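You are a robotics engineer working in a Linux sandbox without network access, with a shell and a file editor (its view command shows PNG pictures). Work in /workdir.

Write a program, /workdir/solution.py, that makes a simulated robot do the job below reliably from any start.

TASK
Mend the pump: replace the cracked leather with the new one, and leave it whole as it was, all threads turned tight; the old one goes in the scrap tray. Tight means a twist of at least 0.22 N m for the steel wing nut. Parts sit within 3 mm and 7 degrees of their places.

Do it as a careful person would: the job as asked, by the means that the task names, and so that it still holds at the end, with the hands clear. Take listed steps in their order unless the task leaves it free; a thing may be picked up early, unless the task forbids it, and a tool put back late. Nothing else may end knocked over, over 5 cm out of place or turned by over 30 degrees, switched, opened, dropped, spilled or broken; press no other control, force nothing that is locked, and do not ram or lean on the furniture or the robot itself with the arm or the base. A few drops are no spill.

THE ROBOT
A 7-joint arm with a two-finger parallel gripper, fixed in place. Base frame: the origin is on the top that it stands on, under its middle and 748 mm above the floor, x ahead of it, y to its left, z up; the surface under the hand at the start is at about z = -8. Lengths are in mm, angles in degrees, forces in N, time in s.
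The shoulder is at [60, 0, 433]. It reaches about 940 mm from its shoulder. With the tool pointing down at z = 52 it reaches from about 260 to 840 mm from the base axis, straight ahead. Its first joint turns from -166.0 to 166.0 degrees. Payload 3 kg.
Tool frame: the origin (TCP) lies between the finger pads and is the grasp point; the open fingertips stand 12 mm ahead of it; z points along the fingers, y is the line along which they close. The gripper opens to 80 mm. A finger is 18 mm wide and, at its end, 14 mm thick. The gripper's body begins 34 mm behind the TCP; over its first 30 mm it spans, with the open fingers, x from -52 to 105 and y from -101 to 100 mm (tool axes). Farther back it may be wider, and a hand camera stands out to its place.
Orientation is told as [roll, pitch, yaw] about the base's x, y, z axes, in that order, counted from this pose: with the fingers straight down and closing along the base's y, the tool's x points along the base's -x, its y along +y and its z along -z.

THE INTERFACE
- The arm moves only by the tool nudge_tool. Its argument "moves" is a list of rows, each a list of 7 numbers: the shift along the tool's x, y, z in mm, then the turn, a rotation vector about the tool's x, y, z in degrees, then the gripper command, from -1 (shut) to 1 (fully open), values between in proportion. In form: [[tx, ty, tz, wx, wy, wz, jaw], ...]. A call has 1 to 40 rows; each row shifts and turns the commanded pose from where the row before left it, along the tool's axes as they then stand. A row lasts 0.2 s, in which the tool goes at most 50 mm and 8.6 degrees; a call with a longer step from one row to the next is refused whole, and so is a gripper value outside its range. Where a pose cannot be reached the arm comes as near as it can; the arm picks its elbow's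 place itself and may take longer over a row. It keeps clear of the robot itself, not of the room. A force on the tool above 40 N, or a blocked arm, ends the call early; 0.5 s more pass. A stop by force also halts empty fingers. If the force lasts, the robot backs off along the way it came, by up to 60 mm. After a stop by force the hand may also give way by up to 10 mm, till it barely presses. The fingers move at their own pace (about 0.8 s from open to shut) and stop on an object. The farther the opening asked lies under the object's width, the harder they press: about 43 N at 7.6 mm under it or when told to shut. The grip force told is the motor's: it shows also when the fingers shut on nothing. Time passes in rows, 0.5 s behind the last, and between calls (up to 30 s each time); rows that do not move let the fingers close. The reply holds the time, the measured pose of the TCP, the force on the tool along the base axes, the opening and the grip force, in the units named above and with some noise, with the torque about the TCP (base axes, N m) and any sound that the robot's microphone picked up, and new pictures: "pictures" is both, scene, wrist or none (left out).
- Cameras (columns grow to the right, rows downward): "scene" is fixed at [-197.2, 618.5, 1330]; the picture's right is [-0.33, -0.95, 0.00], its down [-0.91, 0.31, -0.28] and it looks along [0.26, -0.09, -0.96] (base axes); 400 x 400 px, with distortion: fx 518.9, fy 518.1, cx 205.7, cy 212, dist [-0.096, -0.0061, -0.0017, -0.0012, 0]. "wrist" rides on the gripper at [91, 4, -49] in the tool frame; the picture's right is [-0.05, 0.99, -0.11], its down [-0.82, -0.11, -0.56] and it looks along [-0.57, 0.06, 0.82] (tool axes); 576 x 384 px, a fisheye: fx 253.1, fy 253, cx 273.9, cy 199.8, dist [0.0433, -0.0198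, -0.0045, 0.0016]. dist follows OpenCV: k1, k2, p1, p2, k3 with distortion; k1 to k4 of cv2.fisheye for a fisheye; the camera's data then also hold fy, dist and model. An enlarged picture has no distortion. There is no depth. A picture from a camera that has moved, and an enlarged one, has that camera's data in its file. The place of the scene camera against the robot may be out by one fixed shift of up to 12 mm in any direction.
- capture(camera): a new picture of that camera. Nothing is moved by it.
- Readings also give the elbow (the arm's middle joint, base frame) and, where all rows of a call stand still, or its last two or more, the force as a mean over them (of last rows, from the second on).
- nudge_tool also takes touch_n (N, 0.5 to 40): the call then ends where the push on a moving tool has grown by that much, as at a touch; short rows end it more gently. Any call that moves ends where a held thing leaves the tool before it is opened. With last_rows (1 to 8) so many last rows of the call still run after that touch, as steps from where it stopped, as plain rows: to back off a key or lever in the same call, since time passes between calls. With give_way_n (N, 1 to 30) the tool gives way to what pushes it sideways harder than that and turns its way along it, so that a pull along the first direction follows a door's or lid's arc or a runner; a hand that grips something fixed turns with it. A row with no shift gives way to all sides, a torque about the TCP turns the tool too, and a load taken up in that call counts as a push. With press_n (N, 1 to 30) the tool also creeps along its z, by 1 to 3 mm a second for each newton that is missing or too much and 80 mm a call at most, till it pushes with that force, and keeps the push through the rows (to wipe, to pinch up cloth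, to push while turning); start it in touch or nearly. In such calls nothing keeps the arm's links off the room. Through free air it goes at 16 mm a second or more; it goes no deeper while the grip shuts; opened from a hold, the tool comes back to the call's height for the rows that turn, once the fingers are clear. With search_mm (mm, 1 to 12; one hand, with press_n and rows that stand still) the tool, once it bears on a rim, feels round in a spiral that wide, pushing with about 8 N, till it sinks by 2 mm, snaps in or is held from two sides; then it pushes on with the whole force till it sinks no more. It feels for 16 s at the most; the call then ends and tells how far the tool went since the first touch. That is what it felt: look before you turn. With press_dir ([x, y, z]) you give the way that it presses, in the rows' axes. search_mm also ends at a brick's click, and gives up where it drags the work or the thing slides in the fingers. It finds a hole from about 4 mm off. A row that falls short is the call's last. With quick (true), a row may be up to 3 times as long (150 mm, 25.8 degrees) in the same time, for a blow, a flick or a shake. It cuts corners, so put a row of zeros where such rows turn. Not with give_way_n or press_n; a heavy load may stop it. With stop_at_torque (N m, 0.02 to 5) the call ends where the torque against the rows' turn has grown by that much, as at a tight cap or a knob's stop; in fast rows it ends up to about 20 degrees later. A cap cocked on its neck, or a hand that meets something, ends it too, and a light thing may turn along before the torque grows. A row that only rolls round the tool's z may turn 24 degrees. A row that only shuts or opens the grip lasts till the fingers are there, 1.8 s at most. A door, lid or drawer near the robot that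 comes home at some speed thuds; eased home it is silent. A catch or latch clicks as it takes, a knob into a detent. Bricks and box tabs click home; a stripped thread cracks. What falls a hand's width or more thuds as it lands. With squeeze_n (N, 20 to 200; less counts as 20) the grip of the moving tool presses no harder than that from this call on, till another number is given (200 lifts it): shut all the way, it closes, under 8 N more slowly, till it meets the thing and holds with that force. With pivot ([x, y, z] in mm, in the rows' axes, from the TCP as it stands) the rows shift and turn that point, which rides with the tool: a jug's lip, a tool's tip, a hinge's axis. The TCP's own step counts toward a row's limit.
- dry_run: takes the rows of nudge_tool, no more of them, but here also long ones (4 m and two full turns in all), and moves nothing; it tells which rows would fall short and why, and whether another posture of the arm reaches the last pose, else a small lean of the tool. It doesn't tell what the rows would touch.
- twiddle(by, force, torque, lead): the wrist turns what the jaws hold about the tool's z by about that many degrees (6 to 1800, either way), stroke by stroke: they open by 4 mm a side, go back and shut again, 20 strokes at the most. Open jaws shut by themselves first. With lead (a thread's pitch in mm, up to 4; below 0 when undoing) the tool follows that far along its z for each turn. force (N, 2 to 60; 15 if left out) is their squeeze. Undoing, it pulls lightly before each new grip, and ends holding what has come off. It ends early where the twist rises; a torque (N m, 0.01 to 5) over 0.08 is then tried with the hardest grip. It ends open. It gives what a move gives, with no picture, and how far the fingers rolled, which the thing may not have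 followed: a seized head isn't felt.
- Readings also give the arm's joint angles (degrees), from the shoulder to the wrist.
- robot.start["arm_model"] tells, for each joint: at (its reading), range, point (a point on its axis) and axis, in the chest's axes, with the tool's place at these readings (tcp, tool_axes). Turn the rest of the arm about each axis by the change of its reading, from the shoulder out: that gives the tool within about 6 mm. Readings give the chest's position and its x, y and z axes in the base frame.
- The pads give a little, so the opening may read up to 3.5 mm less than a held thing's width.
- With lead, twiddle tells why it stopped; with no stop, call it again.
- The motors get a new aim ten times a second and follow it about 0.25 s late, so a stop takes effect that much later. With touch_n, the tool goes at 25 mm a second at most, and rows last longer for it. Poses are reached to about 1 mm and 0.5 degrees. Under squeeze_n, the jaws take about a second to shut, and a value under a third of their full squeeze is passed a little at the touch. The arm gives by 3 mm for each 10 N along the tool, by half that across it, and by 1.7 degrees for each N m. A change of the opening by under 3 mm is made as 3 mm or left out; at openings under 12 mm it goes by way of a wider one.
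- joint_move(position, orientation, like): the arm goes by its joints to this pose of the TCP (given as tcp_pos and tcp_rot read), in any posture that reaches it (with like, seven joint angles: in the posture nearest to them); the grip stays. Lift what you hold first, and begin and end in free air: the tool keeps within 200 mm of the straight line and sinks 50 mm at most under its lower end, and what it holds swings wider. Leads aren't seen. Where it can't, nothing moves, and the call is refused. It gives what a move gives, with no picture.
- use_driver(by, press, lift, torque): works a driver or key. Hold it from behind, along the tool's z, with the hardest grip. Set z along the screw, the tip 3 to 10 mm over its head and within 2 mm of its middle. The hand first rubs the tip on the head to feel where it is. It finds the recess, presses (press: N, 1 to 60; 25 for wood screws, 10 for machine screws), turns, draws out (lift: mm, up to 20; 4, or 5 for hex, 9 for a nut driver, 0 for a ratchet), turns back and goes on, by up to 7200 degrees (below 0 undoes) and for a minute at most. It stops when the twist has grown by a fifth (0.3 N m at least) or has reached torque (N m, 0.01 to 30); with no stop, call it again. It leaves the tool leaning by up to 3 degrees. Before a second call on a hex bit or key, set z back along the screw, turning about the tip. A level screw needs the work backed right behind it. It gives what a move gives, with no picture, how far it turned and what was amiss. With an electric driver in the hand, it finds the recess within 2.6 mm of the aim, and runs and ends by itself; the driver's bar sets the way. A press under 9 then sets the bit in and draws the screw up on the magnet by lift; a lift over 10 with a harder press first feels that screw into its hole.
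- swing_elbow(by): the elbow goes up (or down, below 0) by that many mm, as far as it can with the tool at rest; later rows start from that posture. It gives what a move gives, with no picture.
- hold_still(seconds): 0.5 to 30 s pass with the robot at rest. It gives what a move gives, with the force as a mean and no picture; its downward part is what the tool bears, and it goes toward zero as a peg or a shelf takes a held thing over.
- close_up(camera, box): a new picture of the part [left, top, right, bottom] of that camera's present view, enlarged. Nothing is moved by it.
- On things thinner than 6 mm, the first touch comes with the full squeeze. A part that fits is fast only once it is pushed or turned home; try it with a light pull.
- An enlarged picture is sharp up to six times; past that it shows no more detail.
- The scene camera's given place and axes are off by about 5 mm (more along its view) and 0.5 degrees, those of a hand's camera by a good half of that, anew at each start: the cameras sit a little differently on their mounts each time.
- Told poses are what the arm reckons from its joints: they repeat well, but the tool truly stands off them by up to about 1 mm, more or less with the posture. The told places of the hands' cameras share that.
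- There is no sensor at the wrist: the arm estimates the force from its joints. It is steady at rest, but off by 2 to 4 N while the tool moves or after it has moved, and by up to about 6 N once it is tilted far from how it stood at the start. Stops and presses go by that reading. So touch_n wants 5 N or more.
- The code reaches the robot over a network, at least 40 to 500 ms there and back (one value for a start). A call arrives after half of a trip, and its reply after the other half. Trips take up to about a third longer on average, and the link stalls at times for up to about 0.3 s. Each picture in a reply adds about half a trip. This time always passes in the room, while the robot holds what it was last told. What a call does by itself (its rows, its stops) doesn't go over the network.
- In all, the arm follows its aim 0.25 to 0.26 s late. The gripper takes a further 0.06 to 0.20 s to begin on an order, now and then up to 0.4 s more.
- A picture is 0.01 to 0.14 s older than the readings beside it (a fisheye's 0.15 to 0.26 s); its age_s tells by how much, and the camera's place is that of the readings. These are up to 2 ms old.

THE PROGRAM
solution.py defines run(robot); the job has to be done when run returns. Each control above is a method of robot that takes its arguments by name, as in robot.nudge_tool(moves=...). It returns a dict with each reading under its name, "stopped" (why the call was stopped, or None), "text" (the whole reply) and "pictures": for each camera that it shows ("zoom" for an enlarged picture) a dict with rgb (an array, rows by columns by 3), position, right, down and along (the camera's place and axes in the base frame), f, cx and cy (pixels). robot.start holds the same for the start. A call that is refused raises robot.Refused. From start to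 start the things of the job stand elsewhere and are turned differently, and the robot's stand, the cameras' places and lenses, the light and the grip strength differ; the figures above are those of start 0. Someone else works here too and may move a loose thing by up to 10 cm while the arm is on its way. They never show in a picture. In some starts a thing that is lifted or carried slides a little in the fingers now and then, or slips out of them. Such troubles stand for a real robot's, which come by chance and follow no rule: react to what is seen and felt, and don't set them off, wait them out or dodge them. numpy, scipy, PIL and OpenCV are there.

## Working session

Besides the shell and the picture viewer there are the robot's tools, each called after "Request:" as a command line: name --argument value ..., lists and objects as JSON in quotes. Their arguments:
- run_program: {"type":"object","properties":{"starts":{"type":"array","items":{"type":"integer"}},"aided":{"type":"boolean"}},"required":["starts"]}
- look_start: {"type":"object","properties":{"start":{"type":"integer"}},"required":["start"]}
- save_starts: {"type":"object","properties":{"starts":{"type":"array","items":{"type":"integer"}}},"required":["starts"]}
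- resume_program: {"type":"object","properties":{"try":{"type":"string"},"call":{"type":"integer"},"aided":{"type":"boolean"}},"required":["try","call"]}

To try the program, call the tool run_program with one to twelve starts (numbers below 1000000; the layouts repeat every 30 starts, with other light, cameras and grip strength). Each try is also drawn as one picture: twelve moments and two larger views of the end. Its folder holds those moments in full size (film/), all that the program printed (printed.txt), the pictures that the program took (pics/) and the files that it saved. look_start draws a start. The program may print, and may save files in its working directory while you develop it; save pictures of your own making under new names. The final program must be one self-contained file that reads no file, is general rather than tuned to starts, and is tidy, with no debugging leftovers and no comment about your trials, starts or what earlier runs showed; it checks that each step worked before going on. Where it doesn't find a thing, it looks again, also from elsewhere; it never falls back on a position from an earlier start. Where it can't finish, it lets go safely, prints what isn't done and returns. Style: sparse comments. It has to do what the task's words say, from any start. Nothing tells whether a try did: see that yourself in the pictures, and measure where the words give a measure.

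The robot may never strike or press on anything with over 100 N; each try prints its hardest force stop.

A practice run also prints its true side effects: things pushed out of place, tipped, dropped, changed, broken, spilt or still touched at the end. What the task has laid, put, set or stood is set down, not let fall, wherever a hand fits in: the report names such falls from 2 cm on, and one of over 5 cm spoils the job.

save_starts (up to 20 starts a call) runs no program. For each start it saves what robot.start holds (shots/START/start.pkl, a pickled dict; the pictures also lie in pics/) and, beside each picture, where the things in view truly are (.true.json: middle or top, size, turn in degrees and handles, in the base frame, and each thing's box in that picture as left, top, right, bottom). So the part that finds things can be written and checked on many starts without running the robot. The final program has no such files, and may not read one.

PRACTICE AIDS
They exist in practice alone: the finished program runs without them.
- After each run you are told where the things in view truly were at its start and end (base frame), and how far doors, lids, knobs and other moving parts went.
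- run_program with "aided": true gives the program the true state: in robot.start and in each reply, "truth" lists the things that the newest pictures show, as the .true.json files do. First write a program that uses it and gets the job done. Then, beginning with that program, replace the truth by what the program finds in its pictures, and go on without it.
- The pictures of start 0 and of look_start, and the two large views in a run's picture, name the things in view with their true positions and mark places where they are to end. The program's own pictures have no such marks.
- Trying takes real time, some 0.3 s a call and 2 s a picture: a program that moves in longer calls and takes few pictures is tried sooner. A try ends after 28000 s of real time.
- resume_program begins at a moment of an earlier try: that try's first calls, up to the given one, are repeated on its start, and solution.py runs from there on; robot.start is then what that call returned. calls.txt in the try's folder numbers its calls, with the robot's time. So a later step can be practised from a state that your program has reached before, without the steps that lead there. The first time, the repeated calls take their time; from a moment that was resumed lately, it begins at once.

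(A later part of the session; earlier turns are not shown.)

```bash
cd /workdir && cat src/90_job.py
```

```text
# ---------------------------------------------------------------- the job

class Repair(Handler):
    PITCH, BACKLASH, TRIES = 1.28, 36.0, 12
    TIGHT = 0.42  # N m: the 0.22 asked for, and a margin for the arm's torque reading

    def __init__(self, robot):
        super().__init__(robot)
        self.lookouts = itertools.cycle((None, 70, 0, -70))
        self.threads = {}
        self.lost = []

    def sight_pump(self):
        """The pump's rough pose; when asked again, the wrist camera helps, from another place each time."""
        arm, bearing = self.arm, next(self.lookouts)
        views = [self.eyes.scene()]
        arm.set_jaws(40)
        arm.move(Pose(at_height(arm.aim.p, max(arm.aim.p[2], 340)), arm.aim.R))
        if bearing is not None:
            self.go(Pose(at_height(arm.shoulder + rz(bearing) @ [380, 0, 0], 420), hand_axes(bearing)))
            views = [self.eyes.scene(), self.picture()]
        points, places = table_grid(SLAB_TOP), []
        for view in views:
            tones, seen = view.plan(points, [(STAND, ORIGIN)])
            places += [p for p in blobs(points, tones[..., 2] - tones[..., 0], seen, 150) if 300 < norm(p) < 720][:6]
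        poses = [Pose(at_height(p, -5), rz(yaw), s) for p in places for yaw in range(0, 180, 6) for s in (0.96, 1.04)]
        return search(views, PUMP, poses, grid_of(68, 4), 3.5)[0][1]

    def find_pump(self):
        """Measures the pump from all sides, and the wrist camera's mount with it; gives the wide pictures taken."""
        arm, eyes, bench = self.arm, self.eyes, self.bench
        pose = self.sight_pump()
        middle, wide, close = pose([0, 0, 90]), [], []
        for side in (-90, 0, 90, 180):
            self.go(eyes.vantage(middle, arm.bearing(middle) + side, 300))
            wide.append(self.picture())
            close.append(eyes.wrist(pose(PUMP.probes), 25))
        fingers = eyes.find_mount()
        for view in close:
            view.camera = view.told @ eyes.mount
        spread = [5, 5, 5, 0.05, 0.05, 2, 0.03]
        poses = [Pose(pose.p, rz(pose.yaw + yaw), s) for yaw in range(-4, 5, 2) for s in np.linspace(0.93, 1.07, 6)]
        pump = locate(close, PUMP, poses, grid_of(27, 2.5, 6, 3), 2, spread, tries=3)
        if pump.support < self.KNOWN * bench.foot.sharp:
            raise Trouble("the pump is not to be found")
        for side in (-90, 90):
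            self.go(Pose(pump.pose([0, 0, KNOB_TOP]) + 32 * UP, hand_axes(arm.bearing(middle) + 45 - side)))
            close.append(eyes.wrist(pump.pose(PUMP.probes)))
        mount = Guess(None, eyes.mount, wide + close + fingers.views, [2, 2, 2, 0.3, 0.3, 0.3, 0])
        fit([pump, fingers], [2, 2, 1.5, 1, 1], mount=mount)
        sides = [pump.pose, pump.pose.moved(spin=180 * UP)]
        pump = Guess(PUMP, search(close, PIPES, sides, grid_of(0, 1), 0.8, [(PUMP, pump.pose)])[0][1], close, spread)
        fit([pump, fingers], [1, 0.7, 0.5, 0.4], mount=mount)
        eyes.mount = mount.pose
        bench.foot.set(pump.pose)
        for thing in (bench.old, bench.barrel, bench.head, *bench.nuts):
            thing.set(bench.seat(thing), bench.foot)
        return wide

    def find_things(self, views):
        """Places the leaflet, the new leather and the tray; gives those that the pictures leave in doubt."""
        bench, pump = self.bench, self.bench.foot.pose
        bench.table, others = TableMap(views, pump.p), [(PUMP, pump)]
        poses = [Pose(pump.p + pump.R @ [x, y, 0], rz(pump.yaw + yaw))
                 for x in (-180, -60, 60, 180) for y in (200, 310) for yaw in range(-44, 45, 4)]
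        leaflet = locate(views, LEAFLET, poses, grid_of(84, 7), 6, [10, 10, 0, 0, 0, 4, 0], others)
        places = [p for p in bench.table.things(125) if 150 < norm(p - pump.p) < 520][:len(views) + 1]
        poses = [Pose(p + 9 * UP, pump.R, pump.s) for p in places]
        leather = locate(views, LEATHER, poses, grid_of(50, 2), 2, [3, 3, 1, 0, 0, 0, 0], others)
        places += [pump.p + pump.R @ [-220, y, 0] for y in (-100, 0, 100)]
        poses = [Pose(p, rz(yaw)) for p in places if norm(p - leather.pose.p) > 110 for yaw in range(0, 180, 8)]
        pose = search(views[::2], TRAY, poses, grid_of(60, 4), 3.5, others)[0][1]
        poses = [pose.moved(spin=UP * (side + yaw)) for side in (0, 90) for yaw in (-3, 0, 3)]
        bench.tray.shape = max((tray_shape(x, y) for x in (62, 65.5, 69) for y in (52.5, 55.5, 58.5)),
                               key=lambda shape: search(views, shape, poses, grid_of(9, 1.5), 1.8, others)[0][0])
        tray = locate(views, bench.tray.shape, poses, grid_of(9, 1.5), 1.8, [3, 3, 0, 0, 0, 3, 0.02], others)
        found = {bench.leaflet: leaflet, bench.new: leather, bench.tray: tray}
        for thing, guess in found.items():
            thing.set(guess.pose)
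        return [thing for thing in (bench.new, bench.tray) if found[thing].support < 0.28]

    def survey(self):
        views = self.find_pump()
        for side in (1, -1, 0):
            missing = self.find_things(views)
            if not missing:
                return
            beside = self.bench.foot.pose([side * 240, -40, 0])
            views += [self.picture() for turned in (0, 120) if side and self.visit(beside, 360, turned)]
        raise Trouble(f"the {missing[0].name} is not to be found")

    def stroke(self, nut, most, spin, torque):
        """Turns a nut as far as the wrist goes, the open fingers against its wings.

        Gives how far it turned, whether it ran free, and the twist that it bore at the end."""
        arm, pose, way = self.arm, nut.pose, np.sign(most)
        last = arm.bearing(pose.p) - arm.mid_twist + way * 120
        room = 90 + (way * (last - pose.yaw) - 90) % 180
        low = max(self.bench.foot.pose([0, 0, KNOB_TOP])[2] - 31, pose([0, 0, 11.6])[2] + 13.5)
        start = Pose(at_height(pose.p, low), hand_axes(last - way * room))
        over = Pose(pose([0, 0, 22]) + 15 * UP, start.R)
        if norm(arm.aim.p - over.p) > 5:
            self.go(Pose(over.p, hand_axes(hand_yaw(arm.aim))))
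        arm.roll(arm.wrist_twist(arm.aim) - arm.wrist_twist(over))
        if not arm.ease_to(start):
            arm.move(over)
            raise Trouble(f"the fingers do not get between the wings of the {nut.name}")
        idle = arm.torque
        free = (arm.roll(way * min(room, abs(most) + self.BACKLASH), spin, stop_at_torque=torque)
                or arm.roll(way * 20, 2, stop_at_torque=torque))
        borne = arm.torque
        turned = way * max(0, abs(arm.wrist_twist(start) - arm.wrist_twist(arm.pose)) - self.BACKLASH)
        nut.offset = nut.offset.moved(UP * self.PITCH * turned / 360, UP * turned)
        eased = hand_axes(hand_yaw(arm.pose) - way * 16)
        if not arm.move(Pose(start.p, eased), Pose(over.p, eased)):
            arm.move(Pose(over.p, eased))
        return turned, free, way * ((idle + arm.torque) / 2 - borne)

    def turn_nut(self, nut, angle, spin=22.0, torque=0.45):
        """Turns a nut counter-clockwise by that angle, stroke by stroke; False if it stops short."""
        way, free = np.sign(angle), True
        while free and way * angle > 6:
            turned, free, _ = self.stroke(nut, angle, spin, torque)
            angle -= turned
        return free

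    def see_in_pump(self, thing, **options):
        foot_views, views = self.look_twice(self.bench.foot, thing)
        self.confirm(self.bench.foot, foot_views, turns=range(-6, 7, 2))
        self.confirm(thing, views, reach=4, rise=4, **options)
        return views

    def see_nut(self, nut):
        """Looks at a nut on its stud; gives by how many degrees it is undone."""
        self.arm.set_jaws(30)
        self.go(Pose(self.bench.seat(nut).p + 70 * UP, hand_axes(hand_yaw(self.arm.aim))))
        self.arm.set_jaws(20 * nut.pose.s, squeeze_n=20)
        self.see_in_pump(nut, turns=range(-90, 90, 8))
        self.bench.seats[nut].p[:2] = nut.offset.p[:2]
        return 360 * (nut.offset.p[2] - NUT_SEAT) / self.PITCH

    def undo(self, nut):
        """Spins a nut part of the way, then goes on slowly and tries after each turn whether it lifts off."""
        self.rise()
        for _ in range(8):
            undone = self.see_nut(nut)
            if undone < 900:
                if self.turn_nut(nut, 30, 5, 1.4):
                    self.turn_nut(nut, 1130 - undone + wrap(undone - nut.offset.yaw + 30, 180))
                continue
            if not self.turn_nut(nut, 360 + wrap(20 - nut.offset.yaw, 180), 7):
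                self.turn_nut(nut, -min(50, (nut.offset.yaw - 20) % 180), 5)
            height, self.threads[nut] = nut.pose.p[2], nut.pose.p[2] - self.bench.seat(nut).p[2]
            self.rise()
            self.take(nut, self.first_in_reach(nut, self.plain_grips(nut, nut.pose)))
            if self.lift(4, 6) and self.lift(8, 8):
                return
            self.let_go(height, self.bench.foot)
        raise Trouble(f"the {nut.name} does not come off")

    def run_down(self, nut):
        """Turns a nut nearly down to the head: tightened before the other is there, it would tip the head."""
        for _ in range(8):
            left = self.see_nut(nut)
            if left < 150:
                return
            if left > 600:
                self.turn_nut(nut, -min(900, left - 300))
            else:
                self.turn_nut(nut, -left, 7)
        raise Trouble(f"the {nut.name} does not run down its thread")

    def tighten(self, nut):
        self.rise()
        self.see_nut(nut)
        for _ in range(9):
            _, free, twist = self.stroke(nut, -360, 5, 0.5)
            if not free and self.see_nut(nut) < 300 and twist > self.TIGHT:
                return
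        raise Trouble(f"the {nut.name} does not get tight")

    def size_up(self, thing):
        """Looks how a thing lies; False if it is the new leather and its cut is not made out."""
        views = []
        for turned in (0, 150) if thing is self.bench.new or not thing.carrier else ():
            views += self.look_round(thing, thing.pose(thing.shape.probes), 19, 250, [turned]) or [self.look(thing, 15)]
            self.confirm(thing, views, reach=12)
            if thing is not self.bench.new or self.see_cut(views):
                return True
        return not views

    def make_room(self, thing):
        """Stands a loose part that hems the thing in farther off; False if there is none."""
        bench = self.bench
        for other in (bench.head, bench.barrel, *bench.nuts):
            near = other is not thing and norm(other.middle - thing.middle) < 2 * other.shape.radius + 25
            grip = near and not other.carrier and self.any_grip(other)
            if grip:
                self.take(other, grip)
                self.lift(8, 15)
                self.park(thing)
                return True
        return False

    def fetch(self, thing, target=None):
        """Takes a thing up, straight in the hand; where that can't be, it is first stood where there is room."""
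        for _ in range(6):
            self.rise()
            fitting = self.size_up(thing) and self.first_in_reach(thing, self.plain_grips(thing, thing.pose, target))
            grip = fitting or self.any_grip(thing)
            if not grip and self.make_room(thing):
                continue
            height, carrier, stood = thing.pose.p[2], thing.carrier, thing.pose.tilt < 8
            self.take(thing, grip)
            if not self.lift(self.bench.depth(thing) + 6 if carrier else 8, 15):
                self.let_go(height, carrier)
                raise Trouble(f"the {thing.name} is stuck")
            if fitting and stood and self.arm.aim.tilt > 175:
                return
            self.park()
        raise Trouble(f"the hand finds no grip on the {thing.name}")

    def see_cut(self, views):
        """Finds which way round the new leather lies; False if the pictures don't show it."""
        leather = self.bench.new
        pose = turn_by_cut(views, leather.pose) if leather.pose.tilt < 40 else None
        leather.set(pose or leather.pose, leather.carrier)
        return pose is not None

    def take_off(self, thing):
        if thing.carrier and thing.shape is NUT:
            self.undo(thing)
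        else:
            self.fetch(thing)
        self.park()

    def scrap(self, thing):
        tray = self.bench.tray
        if norm(thing.pose.p - tray.pose.p) < 50 and not self.any_grip(thing):
            return
        self.fetch(thing)
        self.go(self.lifted_clear(Pose(tray.pose.p + 110 * UP, self.arm.aim.R)))
        self.confirm(tray, [self.picture()], reach=105, turns=range(-40, 41, 5))
        self.set_down(thing.resting(tray.pose([0, 0, 4]), upright(thing.pose.R)))

    def fit_part(self, thing):
        bench = self.bench
        self.fetch(thing, bench.seat(thing))
        self.insert()
        views = self.see_in_pump(thing)
        if thing is bench.new:
            self.see_cut(views)
        off = bench.seat(thing).inverse() @ thing.pose
        if norm(off.p) > 2.5 or (abs(off.yaw) > 5 and thing is not bench.barrel):
            raise Trouble(f"the {thing.name} does not sit right")

    def fit_nut(self, nut):
        """Puts a nut on its stud, with the camera on the outer side, where the knob hides nothing."""
        self.fetch(nut)
        seat, foot = self.bench.seat(nut), self.bench.foot.pose
        twist = self.arm.wrist_twist(Pose(seat.p, hand_axes(heading(foot.p - seat.p))))
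        yaw = heading(foot.p - seat.p) + twist - np.clip(twist, -145, 145)
        self.bench.seats[nut].R = rz(yaw - hand_yaw(self.arm.pose) + nut.pose.yaw - foot.yaw)
        self.insert(self.threads[nut])

    def steps(self):
        bench = self.bench
        first, second = bench.nuts
        work = [*[("take off", self.take_off, thing) for thing in (first, second, bench.head, bench.barrel)],
                ("scrap", self.scrap, bench.old),
                *[("fit", self.fit_part, thing) for thing in (bench.new, bench.barrel, bench.head)],
                ("put on", self.fit_nut, first), ("run down", self.run_down, first),
                ("put on", self.fit_nut, second), ("run down", self.run_down, second),
                ("tighten", self.tighten, second), ("tighten", self.tighten, first), ("check", self.tighten, second)]
        return [("find the pump, the new leather and the tray", self.survey),
                *[(f"{verb} the {thing.name}", functools.partial(action, thing)) for verb, action, thing in work],
                ("take the hand away", self.rise)]

    def recover(self):
        """Empties the hand and finds what is lost, so that a step can begin again."""
        self.feel_load()
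        self.rise()
        if self.load:
            self.park()
        while self.lost:
            self.seek(self.lost[0])
            self.lost.pop(0)

    def attempt(self, step):
        for count in range(self.TRIES):
            try:
                if count:
                    self.recover()
                return step()
            except (Trouble, self.arm.robot.Refused) as trouble:
                if isinstance(trouble, Lost) and trouble.thing not in self.lost:
                    self.lost.append(trouble.thing)
                if count == self.TRIES - 1:
                    raise

    def stand_down(self):
        """Puts down what the hand holds, where it is if there is no better place, and takes the hand away."""
            if self.load:
                self.park()
            if self.load:
                self.lower(self.load.resting(at_height(self.load.middle, self.bench.level), self.load.pose.R))
                self.let_go(self.load.pose.p[2])
            self.rise()


def run(robot):
    repair = Repair(robot)
    steps = repair.steps()
    for done, (_, step) in enumerate(steps):
        try:
            repair.attempt(step)
        except Exception as trouble:
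            repair.stand_down()
            print(f"Stopped: {trouble}. Not done: {'; '.join(name for name, _ in steps[done:])}.")
            return
    print("The pump is mended: new leather in, both wing nuts tight, the cracked leather in the scrap tray.")
```

```bash
cd /workdir && cat src/10_head.py src/60_arm.py src/70_eyes.py src/75_bench.py
```

```text
"""Replaces the leather of a hand pump: takes the pump apart, swaps the leather and builds it up again."""
import collections
import contextlib
import functools
import itertools

import cv2
import numpy as np
from scipy.ndimage import maximum_filter1d, uniform_filter1d
from scipy.optimize import least_squares
from scipy.spatial.transform import Rotation

UP = np.array([0.0, 0.0, 1.0])
CELL = 5.0


def wrap(angle, period=360.0):
    return (angle + period / 2) % period - period / 2


def turn(vector):
    return Rotation.from_rotvec(vector, degrees=True).as_matrix()


def turn_of(matrix):
    return Rotation.from_matrix(matrix).as_rotvec(degrees=True)


def rz(angle):
    c, s = np.cos(np.radians(angle)), np.sin(np.radians(angle))
    return np.array([[c, -s, 0.0], [s, c, 0.0], [0.0, 0.0, 1.0]])


def unit(v):
    return v / (np.linalg.norm(v, axis=-1, keepdims=True) + 1e-12)


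def norm(v):
    return float(np.linalg.norm(v))


def heading(v):
    return float(np.degrees(np.arctan2(v[1], v[0])))


def upright(R):
    """The orientation tipped the shortest way until its z points up."""
    axis = np.cross(R[:, 2], UP) + 1e-6 * R[:, 0]
    return turn(unit(axis) * np.degrees(np.arccos(np.clip(R[2, 2], -1, 1)))) @ R


def at_height(p, z):
    return np.array([p[0], p[1], z], float)


class Pose:
    """Place, orientation and scale of a thing."""

    def __init__(self, p, R=None, s=1.0):
        self.p = np.array(p, float)
        self.R = np.eye(3) if R is None else R
        self.s = s

    def __call__(self, points):
        return self.s * np.asarray(points, float) @ self.R.T + self.p

    def __matmul__(self, other):
        return Pose(self(other.p), self.R @ other.R, self.s * other.s)

    def inverse(self):
        return Pose(-self.R.T @ self.p / self.s, self.R.T, 1 / self.s)

    def moved(self, shift=(0, 0, 0), spin=(0, 0, 0), grow=0.0):
        return Pose(self.p + shift, turn(spin) @ self.R, self.s * (1 + grow))

    @property
    def yaw(self):
        return heading(self.R[:, 0])

    @property
    def tilt(self):
        return float(np.degrees(np.arccos(np.clip(self.R[2, 2], -1, 1))))


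ORIGIN = Pose([0, 0, 0])


# ---------------------------------------------------------------- the arm

class Trouble(Exception):
    """A step did not work."""


def hand_axes(yaw, lean=0.0):
    """Fingers down, the camera looking toward yaw; a lean takes the camera's side down."""
    return rz(yaw) @ turn([0, -lean, 0]) @ np.diag([-1.0, 1.0, -1.0])


def hand_yaw(pose):
    return heading(pose.R[:, 1]) - 90


def between(a, b, share):
    return Pose(a.p + share * (b.p - a.p), a.R @ turn(share * turn_of(a.R.T @ b.R)))


class Arm:
    def __init__(self, robot):
        self.robot = robot
        self.reading = robot.start
        self.model = {key: np.array(value, float) for key, value in robot.start["arm_model"].items()}
        self.chest = np.array(robot.start["chest position"], float)
        self.shoulder = self.chest + self.model["point"][0]
        self.mid_twist = self.model["range"][6].mean()
        self.aim = self.pose
        self.jaw = 1.0

    @property
    def pose(self):
        turned = Rotation.from_euler("xyz", self.reading["tcp_rot"], degrees=True).as_matrix()
        return Pose(self.reading["tcp_pos"], turned @ hand_axes(0))

    @property
    def opening(self):
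        return self.reading["opening"]

    @property
    def torque(self):
        return self.reading["wrist_torque"][2]

    def bearing(self, point):
        return heading(point - self.shoulder)

    def radius(self, point):
        return norm((point - self.shoulder)[:2])

    def wrist_twist(self, pose):
        """How far the last joint is from the middle of its range, with the elbow up."""
        return wrap(self.bearing(pose.p) - hand_yaw(pose) - self.mid_twist)

    def forward(self, angles):
        """The joints' places and the tool's pose at these angles."""
        link, joints = Pose(self.chest), []
        for point, axis, change in zip(self.model["point"], self.model["axis"], angles - self.model["at"]):
            joints.append(link(point))
            R = turn(axis * change)
            link = link @ Pose(point - R @ point, R)
        return joints, link @ Pose(self.model["tcp"], self.model["tool_axes"].T)

    def elbow_swing(self, joints):
        return (joints[3] - self.shoulder) @ unit(np.cross(UP, joints[5] - self.shoulder))

    def straighten(self, goal):
        """With the tool in free air, goes by the joints to the goal, the elbow in the arm's upright plane."""
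        now = np.array(self.reading["joint angles"])
        if abs(self.elbow_swing(self.forward(now)[0])) < 30 and abs(now[4]) < 30 and norm(self.pose.p - goal.p) < 6:
            return

        def misfit(angles):
            joints, tool = self.forward(angles)
            return np.r_[tool.p - goal.p, 4 * turn_of(tool.R @ goal.R.T),
                         0.2 * self.elbow_swing(joints), 0.05 * angles[2]]

        low, high = self.model["range"].T
        guess = [self.bearing(goal.p), 10, 0, 130, 0, 40, self.wrist_twist(goal) + self.mid_twist]
        angles = least_squares(misfit, np.clip(guess, low + 5, high - 5), bounds=(low + 4, high - 4), max_nfev=40).x
        orientation = Rotation.from_matrix(goal.R @ hand_axes(0)).as_euler("xyz", degrees=True)
        with contextlib.suppress(self.robot.Refused):
            self.reading = self.robot.joint_move(position=goal.p.tolist(), orientation=orientation.tolist(),
                                                 like=angles.tolist())
            self.aim = self.pose

    def sweep(self, goal):
        """Poses from here to the goal: round the robot's column, and turning the way that the wrist can."""
        def polar(pose):
            return np.array([self.bearing(pose.p), self.radius(pose.p), pose.p[2], self.wrist_twist(pose)])

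        start, end = np.r_[polar(self.aim), 0], np.r_[polar(goal), 1]
        stops = [start, end]
        if abs(end[0] - start[0]) > 8 or abs(end[3] - start[3]) > 25:
            stops[1:1] = [np.r_[stop[0], max(stop[1], 340), stop[2:]] for stop in stops]
        leans = [Pose(pose.p, rz(-hand_yaw(pose)) @ pose.R) for pose in (self.aim, goal)]
        tipping = norm(turn_of(leans[0].R.T @ leans[1].R))
        poses = [self.aim]
        for a, b in zip(stops, stops[1:]):
            swing, out, rise, twist, share = b - a
            length = norm([np.radians(swing) * max(a[1], b[1]), out, rise])
            count = int(np.ceil(max(length / 35, np.hypot(swing - twist, share * tipping) / 8.3)))
            for bearing, radius, z, twist, share in np.linspace(a, b, count + 1)[1:]:
                R = rz(bearing - twist - self.mid_twist) @ between(*leans, share).R
                poses.append(Pose(at_height(self.shoulder + rz(bearing) @ [radius, 0, 0], z), R))
        return poses

    def rows_through(self, poses, step, spin):
        rows, here = [], self.aim
        for goal in poses:
            start = here
            count = int(np.ceil(max(1, norm(goal.p - start.p) / step, norm(turn_of(start.R.T @ goal.R)) / spin)))
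            for i in range(count):
                there = between(start, goal, (i + 1) / count)
                row = np.r_[here.R.T @ (there.p - here.p), turn_of(here.R.T @ there.R), self.jaw]
                rows.append(row.round(5).tolist())
                here = there
        return rows

    def reaches(self, poses):
        try:
            rows = self.rows_through(poses[::-1][::1 + len(poses) // 36][::-1], 1000, 90)
            return "would fall short" not in self.robot.dry_run(moves=rows)["text"]
        except self.robot.Refused:
            return False

    def run_rows(self, rows, **options):
        """Runs rows and keeps track of the commanded pose; False if something stopped them."""
        start = self.aim
        self.reading = self.robot.nudge_tool(moves=rows, **options)
        for row in rows:
            self.aim = self.aim @ Pose(row[:3], turn(row[3:6]))
        here = self.pose
        if self.reading["stopped"] and "row's line" in self.reading["text"] and norm(self.aim.p - start.p) > 0.1:
            way = unit(self.aim.p - start.p)
            self.aim = Pose(start.p + way * ((here.p - start.p) @ way), self.aim.R)
        elif self.reading["stopped"] or "press_n" in options or "give_way_n" in options:
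            self.aim = here
        far = norm(here.p - self.aim.p) > 1.6 or norm(turn_of(here.R @ self.aim.R.T)) > 0.9
        self.aim = between(self.aim, here, 1.0 if far else 0.3)
        return not self.reading["stopped"]

    def move(self, *poses, step=45.0, spin=8.4, **options):
        rows = self.rows_through(poses, step, spin)
        return all(self.run_rows(rows[i:i + 40], **options) for i in range(0, len(rows), 40))

    def ease_to(self, *poses):
        """Moves gently; False if a touch ends that short of the last pose."""
        return self.move(*poses, touch_n=8) or norm(self.pose.p - poses[-1].p) < 2.5

    def roll(self, angle, spin=23.5, **options):
        """Turns the upright hand counter-clockwise, as seen from above."""
        count = int(abs(angle) / spin) + 1
        rows = [[0, 0, 0, 0, 0, -float(angle) / count, self.jaw]] * count
        return all(self.run_rows(rows[i:i + 40], **options) for i in range(0, count, 40))

    def feel_round(self):
        """Presses down lightly and feels in a spiral for the way in."""
        self.run_rows([[0, 0, 0, 0, 0, 0, self.jaw]] * 5, press_n=5, search_mm=3.5)

    def set_jaws(self, width, **options):
        self.jaw = float(np.clip(width / 40 - 1, -1, 1))
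        return self.run_rows([[0, 0, 0, 0, 0, 0, self.jaw]], **options)


# ---------------------------------------------------------------- the cameras

class Eyes:
    def __init__(self, robot, arm):
        self.robot, self.arm = robot, arm
        self.lens = View(robot.start["pictures"]["wrist"])
        self.bracket = arm.pose.inverse() @ self.lens.told
        self.mount = ORIGIN

    def scene(self):
        return View(self.robot.capture(camera="scene")["pictures"]["scene"])

    def box_round(self, points, margin):
        """The part of the wrist camera's view whose enlargement shows the points with that margin."""
        camera = self.arm.pose @ self.bracket @ self.mount
        points = camera.inverse()(points)
        flat = (points[:, :2] / points[:, 2:].clip(20)).clip(-0.9, 0.9)
        half = np.clip(np.ptp(flat, axis=0).max() / 2 + margin / max(points[:, 2].mean(), 20), 0.17, 0.9)
        middle = ((flat.min(0) + flat.max(0)) / 2).clip(half - 1, 1 - half)
        corners = self.lens.project(box_ring(*(middle[:, None] + [-half, half]), 1.0), ORIGIN)
        return np.sort(corners, 0)[1:3].clip(0, self.lens.size).ravel().astype(int).tolist()

    def wrist(self, points=None, margin=0.0):
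        """The wrist camera's whole picture, or an enlarged one of these points."""
        if points is None:
            picture = self.robot.capture(camera="wrist")["pictures"]["wrist"]
        else:
            picture = self.robot.close_up(camera="wrist", box=self.box_round(points, margin))["pictures"]["zoom"]
        view = View(picture, self.mount)
        view.tool = view.told @ self.bracket.inverse()
        view.blockers = [(HAND, view.tool), (finger_shape(self.arm.opening), view.tool)]
        return view

    def vantage(self, point, yaw, distance, slant=28.0, lean=0.0):
        """The tool's pose that has the point that far from the wrist camera, slant degrees off the fingers' way."""
        R = hand_axes(yaw, lean)
        return Pose(point - R @ (self.bracket.p + turn([0, -slant, 0]) @ UP * distance), R)

    def find_mount(self):
        """Places the wrist camera by the fingers that it sees; gives them for later fits of the mount."""
        view = self.wrist(self.arm.pose([[0, 0, -3]]), self.arm.opening / 2 + 30)
        shape, _ = view.blockers.pop()
        seen = search([view], shape, [view.tool], grid_of(10, 0.8, 9), 0.7)[0][1]
        view.camera = view.camera.moved(view.tool.p - seen.p)
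        mount = Guess(None, view.told.inverse() @ view.camera, [view], [2, 2, 2, 0.3, 0.3, 0.3, 0])
        fingers = Guess(shape, view.tool, [view], [0.1, 0.05, 0.1, 0.1, 0.1, 0.1, 0.002], view.tool)
        fit([fingers], [1, 1, 0.7, 0.5, 0.4], mount=mount)
        self.mount = mount.pose
        return fingers


# ---------------------------------------------------------------- what stands where

class Thing:
    """sharp: the share of its edges that pictures show; pinch, width: where the pads take it and how wide it is
    there; period: the turn after which it looks the same, 0 if round; lies: how far it is tipped when fallen over;
    rights: the tip from which it stands up by itself."""

    def __init__(self, name, shape, sharp, pinch=0.0, width=0.0, period=360, lies=(), rights=0):
        self.name, self.shape, self.sharp = name, shape, sharp
        self.pinch, self.width, self.period, self.lies, self.rights = pinch, width, period, lies, rights
        self.carrier = self.offset = None

    @property
    def pose(self):
        return self.carrier.pose @ self.offset if self.carrier else self.offset

    @property
    def middle(self):
        return self.pose(self.shape.middle)

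    def set(self, pose, carrier=None):
        self.carrier, self.offset = carrier, carrier.pose.inverse() @ pose if carrier else pose

    def handle(self, pose):
        """The point to pinch and the width there; a fallen nut is taken across its wings."""
        pinch, width = (15.5, NUT_SPAN) if self.shape is NUT and pose.tilt > FALLEN else (self.pinch, self.width)
        return pose([0, 0, pinch]), width * pose.s

    def resting(self, place, R):
        """The pose in which it has its middle over that place and touches down at that height."""
        pose = Pose([0, 0, 0], R, self.pose.s)
        return pose.moved(place - at_height(pose(self.shape.middle), pose(self.shape.corners)[:, 2].min()))

    def settled(self, pose, height):
        """How it comes to rest at that height when let go in that pose."""
        return self.resting(at_height(pose(self.shape.middle), height),
                            pose.R if pose.tilt > self.rights + 15 else upright(pose.R))


class Bench:
    def __init__(self):
        self.foot = Thing("pump's foot", FOOT, 0.5)
        self.barrel = Thing("barrel", BARREL, 0.67, 66, 50, 0, (65, 90), 15)
        self.head = Thing("pump's head", HEAD, 0.62, 63, 28, 360, (-104, -57, 20, 75), 15)
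        self.nuts = [Thing(f"{which} wing nut", NUT, 0.75, 8, 18, 180, (90, 125), 36) for which in ("first", "second")]
        self.old, self.new = (Thing(f"{which} leather", LEATHER, 0.72, 18.3, 18, 0, (22, 50, 134), 60)
                              for which in ("cracked", "new"))
        self.tray = Thing("scrap tray", TRAY, 0.32, period=180)
        self.leaflet = Thing("leaflet", LEAFLET, 0.55)
        self.things = [self.foot, self.barrel, self.head, *self.nuts, self.old, self.new, self.tray, self.leaflet]
        self.seats = {self.old: Pose([0, 0, LEATHER_SEAT]), self.new: Pose([0, 0, LEATHER_SEAT]),
                      self.barrel: Pose([0, 0, BARREL_SEAT]), self.head: Pose([0, 0, HEAD_SEAT]),
                      self.nuts[0]: Pose([STUD_X, 0, NUT_SEAT]), self.nuts[1]: Pose([-STUD_X, 0, NUT_SEAT])}
        self.table = None

    @property
    def level(self):
        return self.foot.pose.p[2] if self.foot.pose else 0.0

    def seat(self, thing):
        return self.foot.pose @ self.seats[thing]

    def depth(self, thing):
        """How far a part goes into the socket or over the studs."""
        mouth = {HEAD: STUD_TOP - PLATE_BOTTOM, NUT: STUD_TOP}.get(thing.shape, SOCKET_TOP)
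        return (mouth - self.seats[thing].p[2]) * self.foot.pose.s

    def is_in_pump(self, thing, pose):
        if thing not in self.seats:
            return False
        shift = pose.p - self.seat(thing).p
        return norm(shift[:2]) < 3 and -4 < shift[2] < self.depth(thing) and pose.tilt < 8

    def around(self, *left_out):
        return [(thing.shape, thing.pose) for thing in self.things if thing.pose and thing not in left_out]

    def clearance(self, shape, pose, others, enough):
        """How far a shape keeps from the table and the others, up to enough."""
        probes = pose(shape.probes)
        least = min(enough, probes[:, 2].min() - self.level)
        for other, place in others:
            if norm(pose(shape.middle) - place(other.middle)) < pose.s * shape.radius + place.s * other.radius + least:
                least = shape.distance(pose, place(other.probes), other.distance(place, probes, least))
        return least

    def free_spots(self, thing, shunned):
        """Places of bare table with room for a thing, far from the shunned ones; those in front of the pump first."""
        room = thing.shape.radius + 10
        spots = self.table.points[::3, ::3][self.table.room[::3, ::3] >= np.clip(room, 45, 60)]
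        for shape, pose in self.around(self.leaflet, thing):
            spots = spots[np.linalg.norm((spots - pose(shape.middle))[:, :2], axis=1) > 0.85 * (room + shape.radius) + 8]
        for other in shunned:
            spots = spots[np.linalg.norm(spots - other.middle, axis=1) > 2 * room + 30]
        return spots[np.argsort(np.linalg.norm(spots - self.foot.pose([-40, -150, 0]), axis=1))]
```

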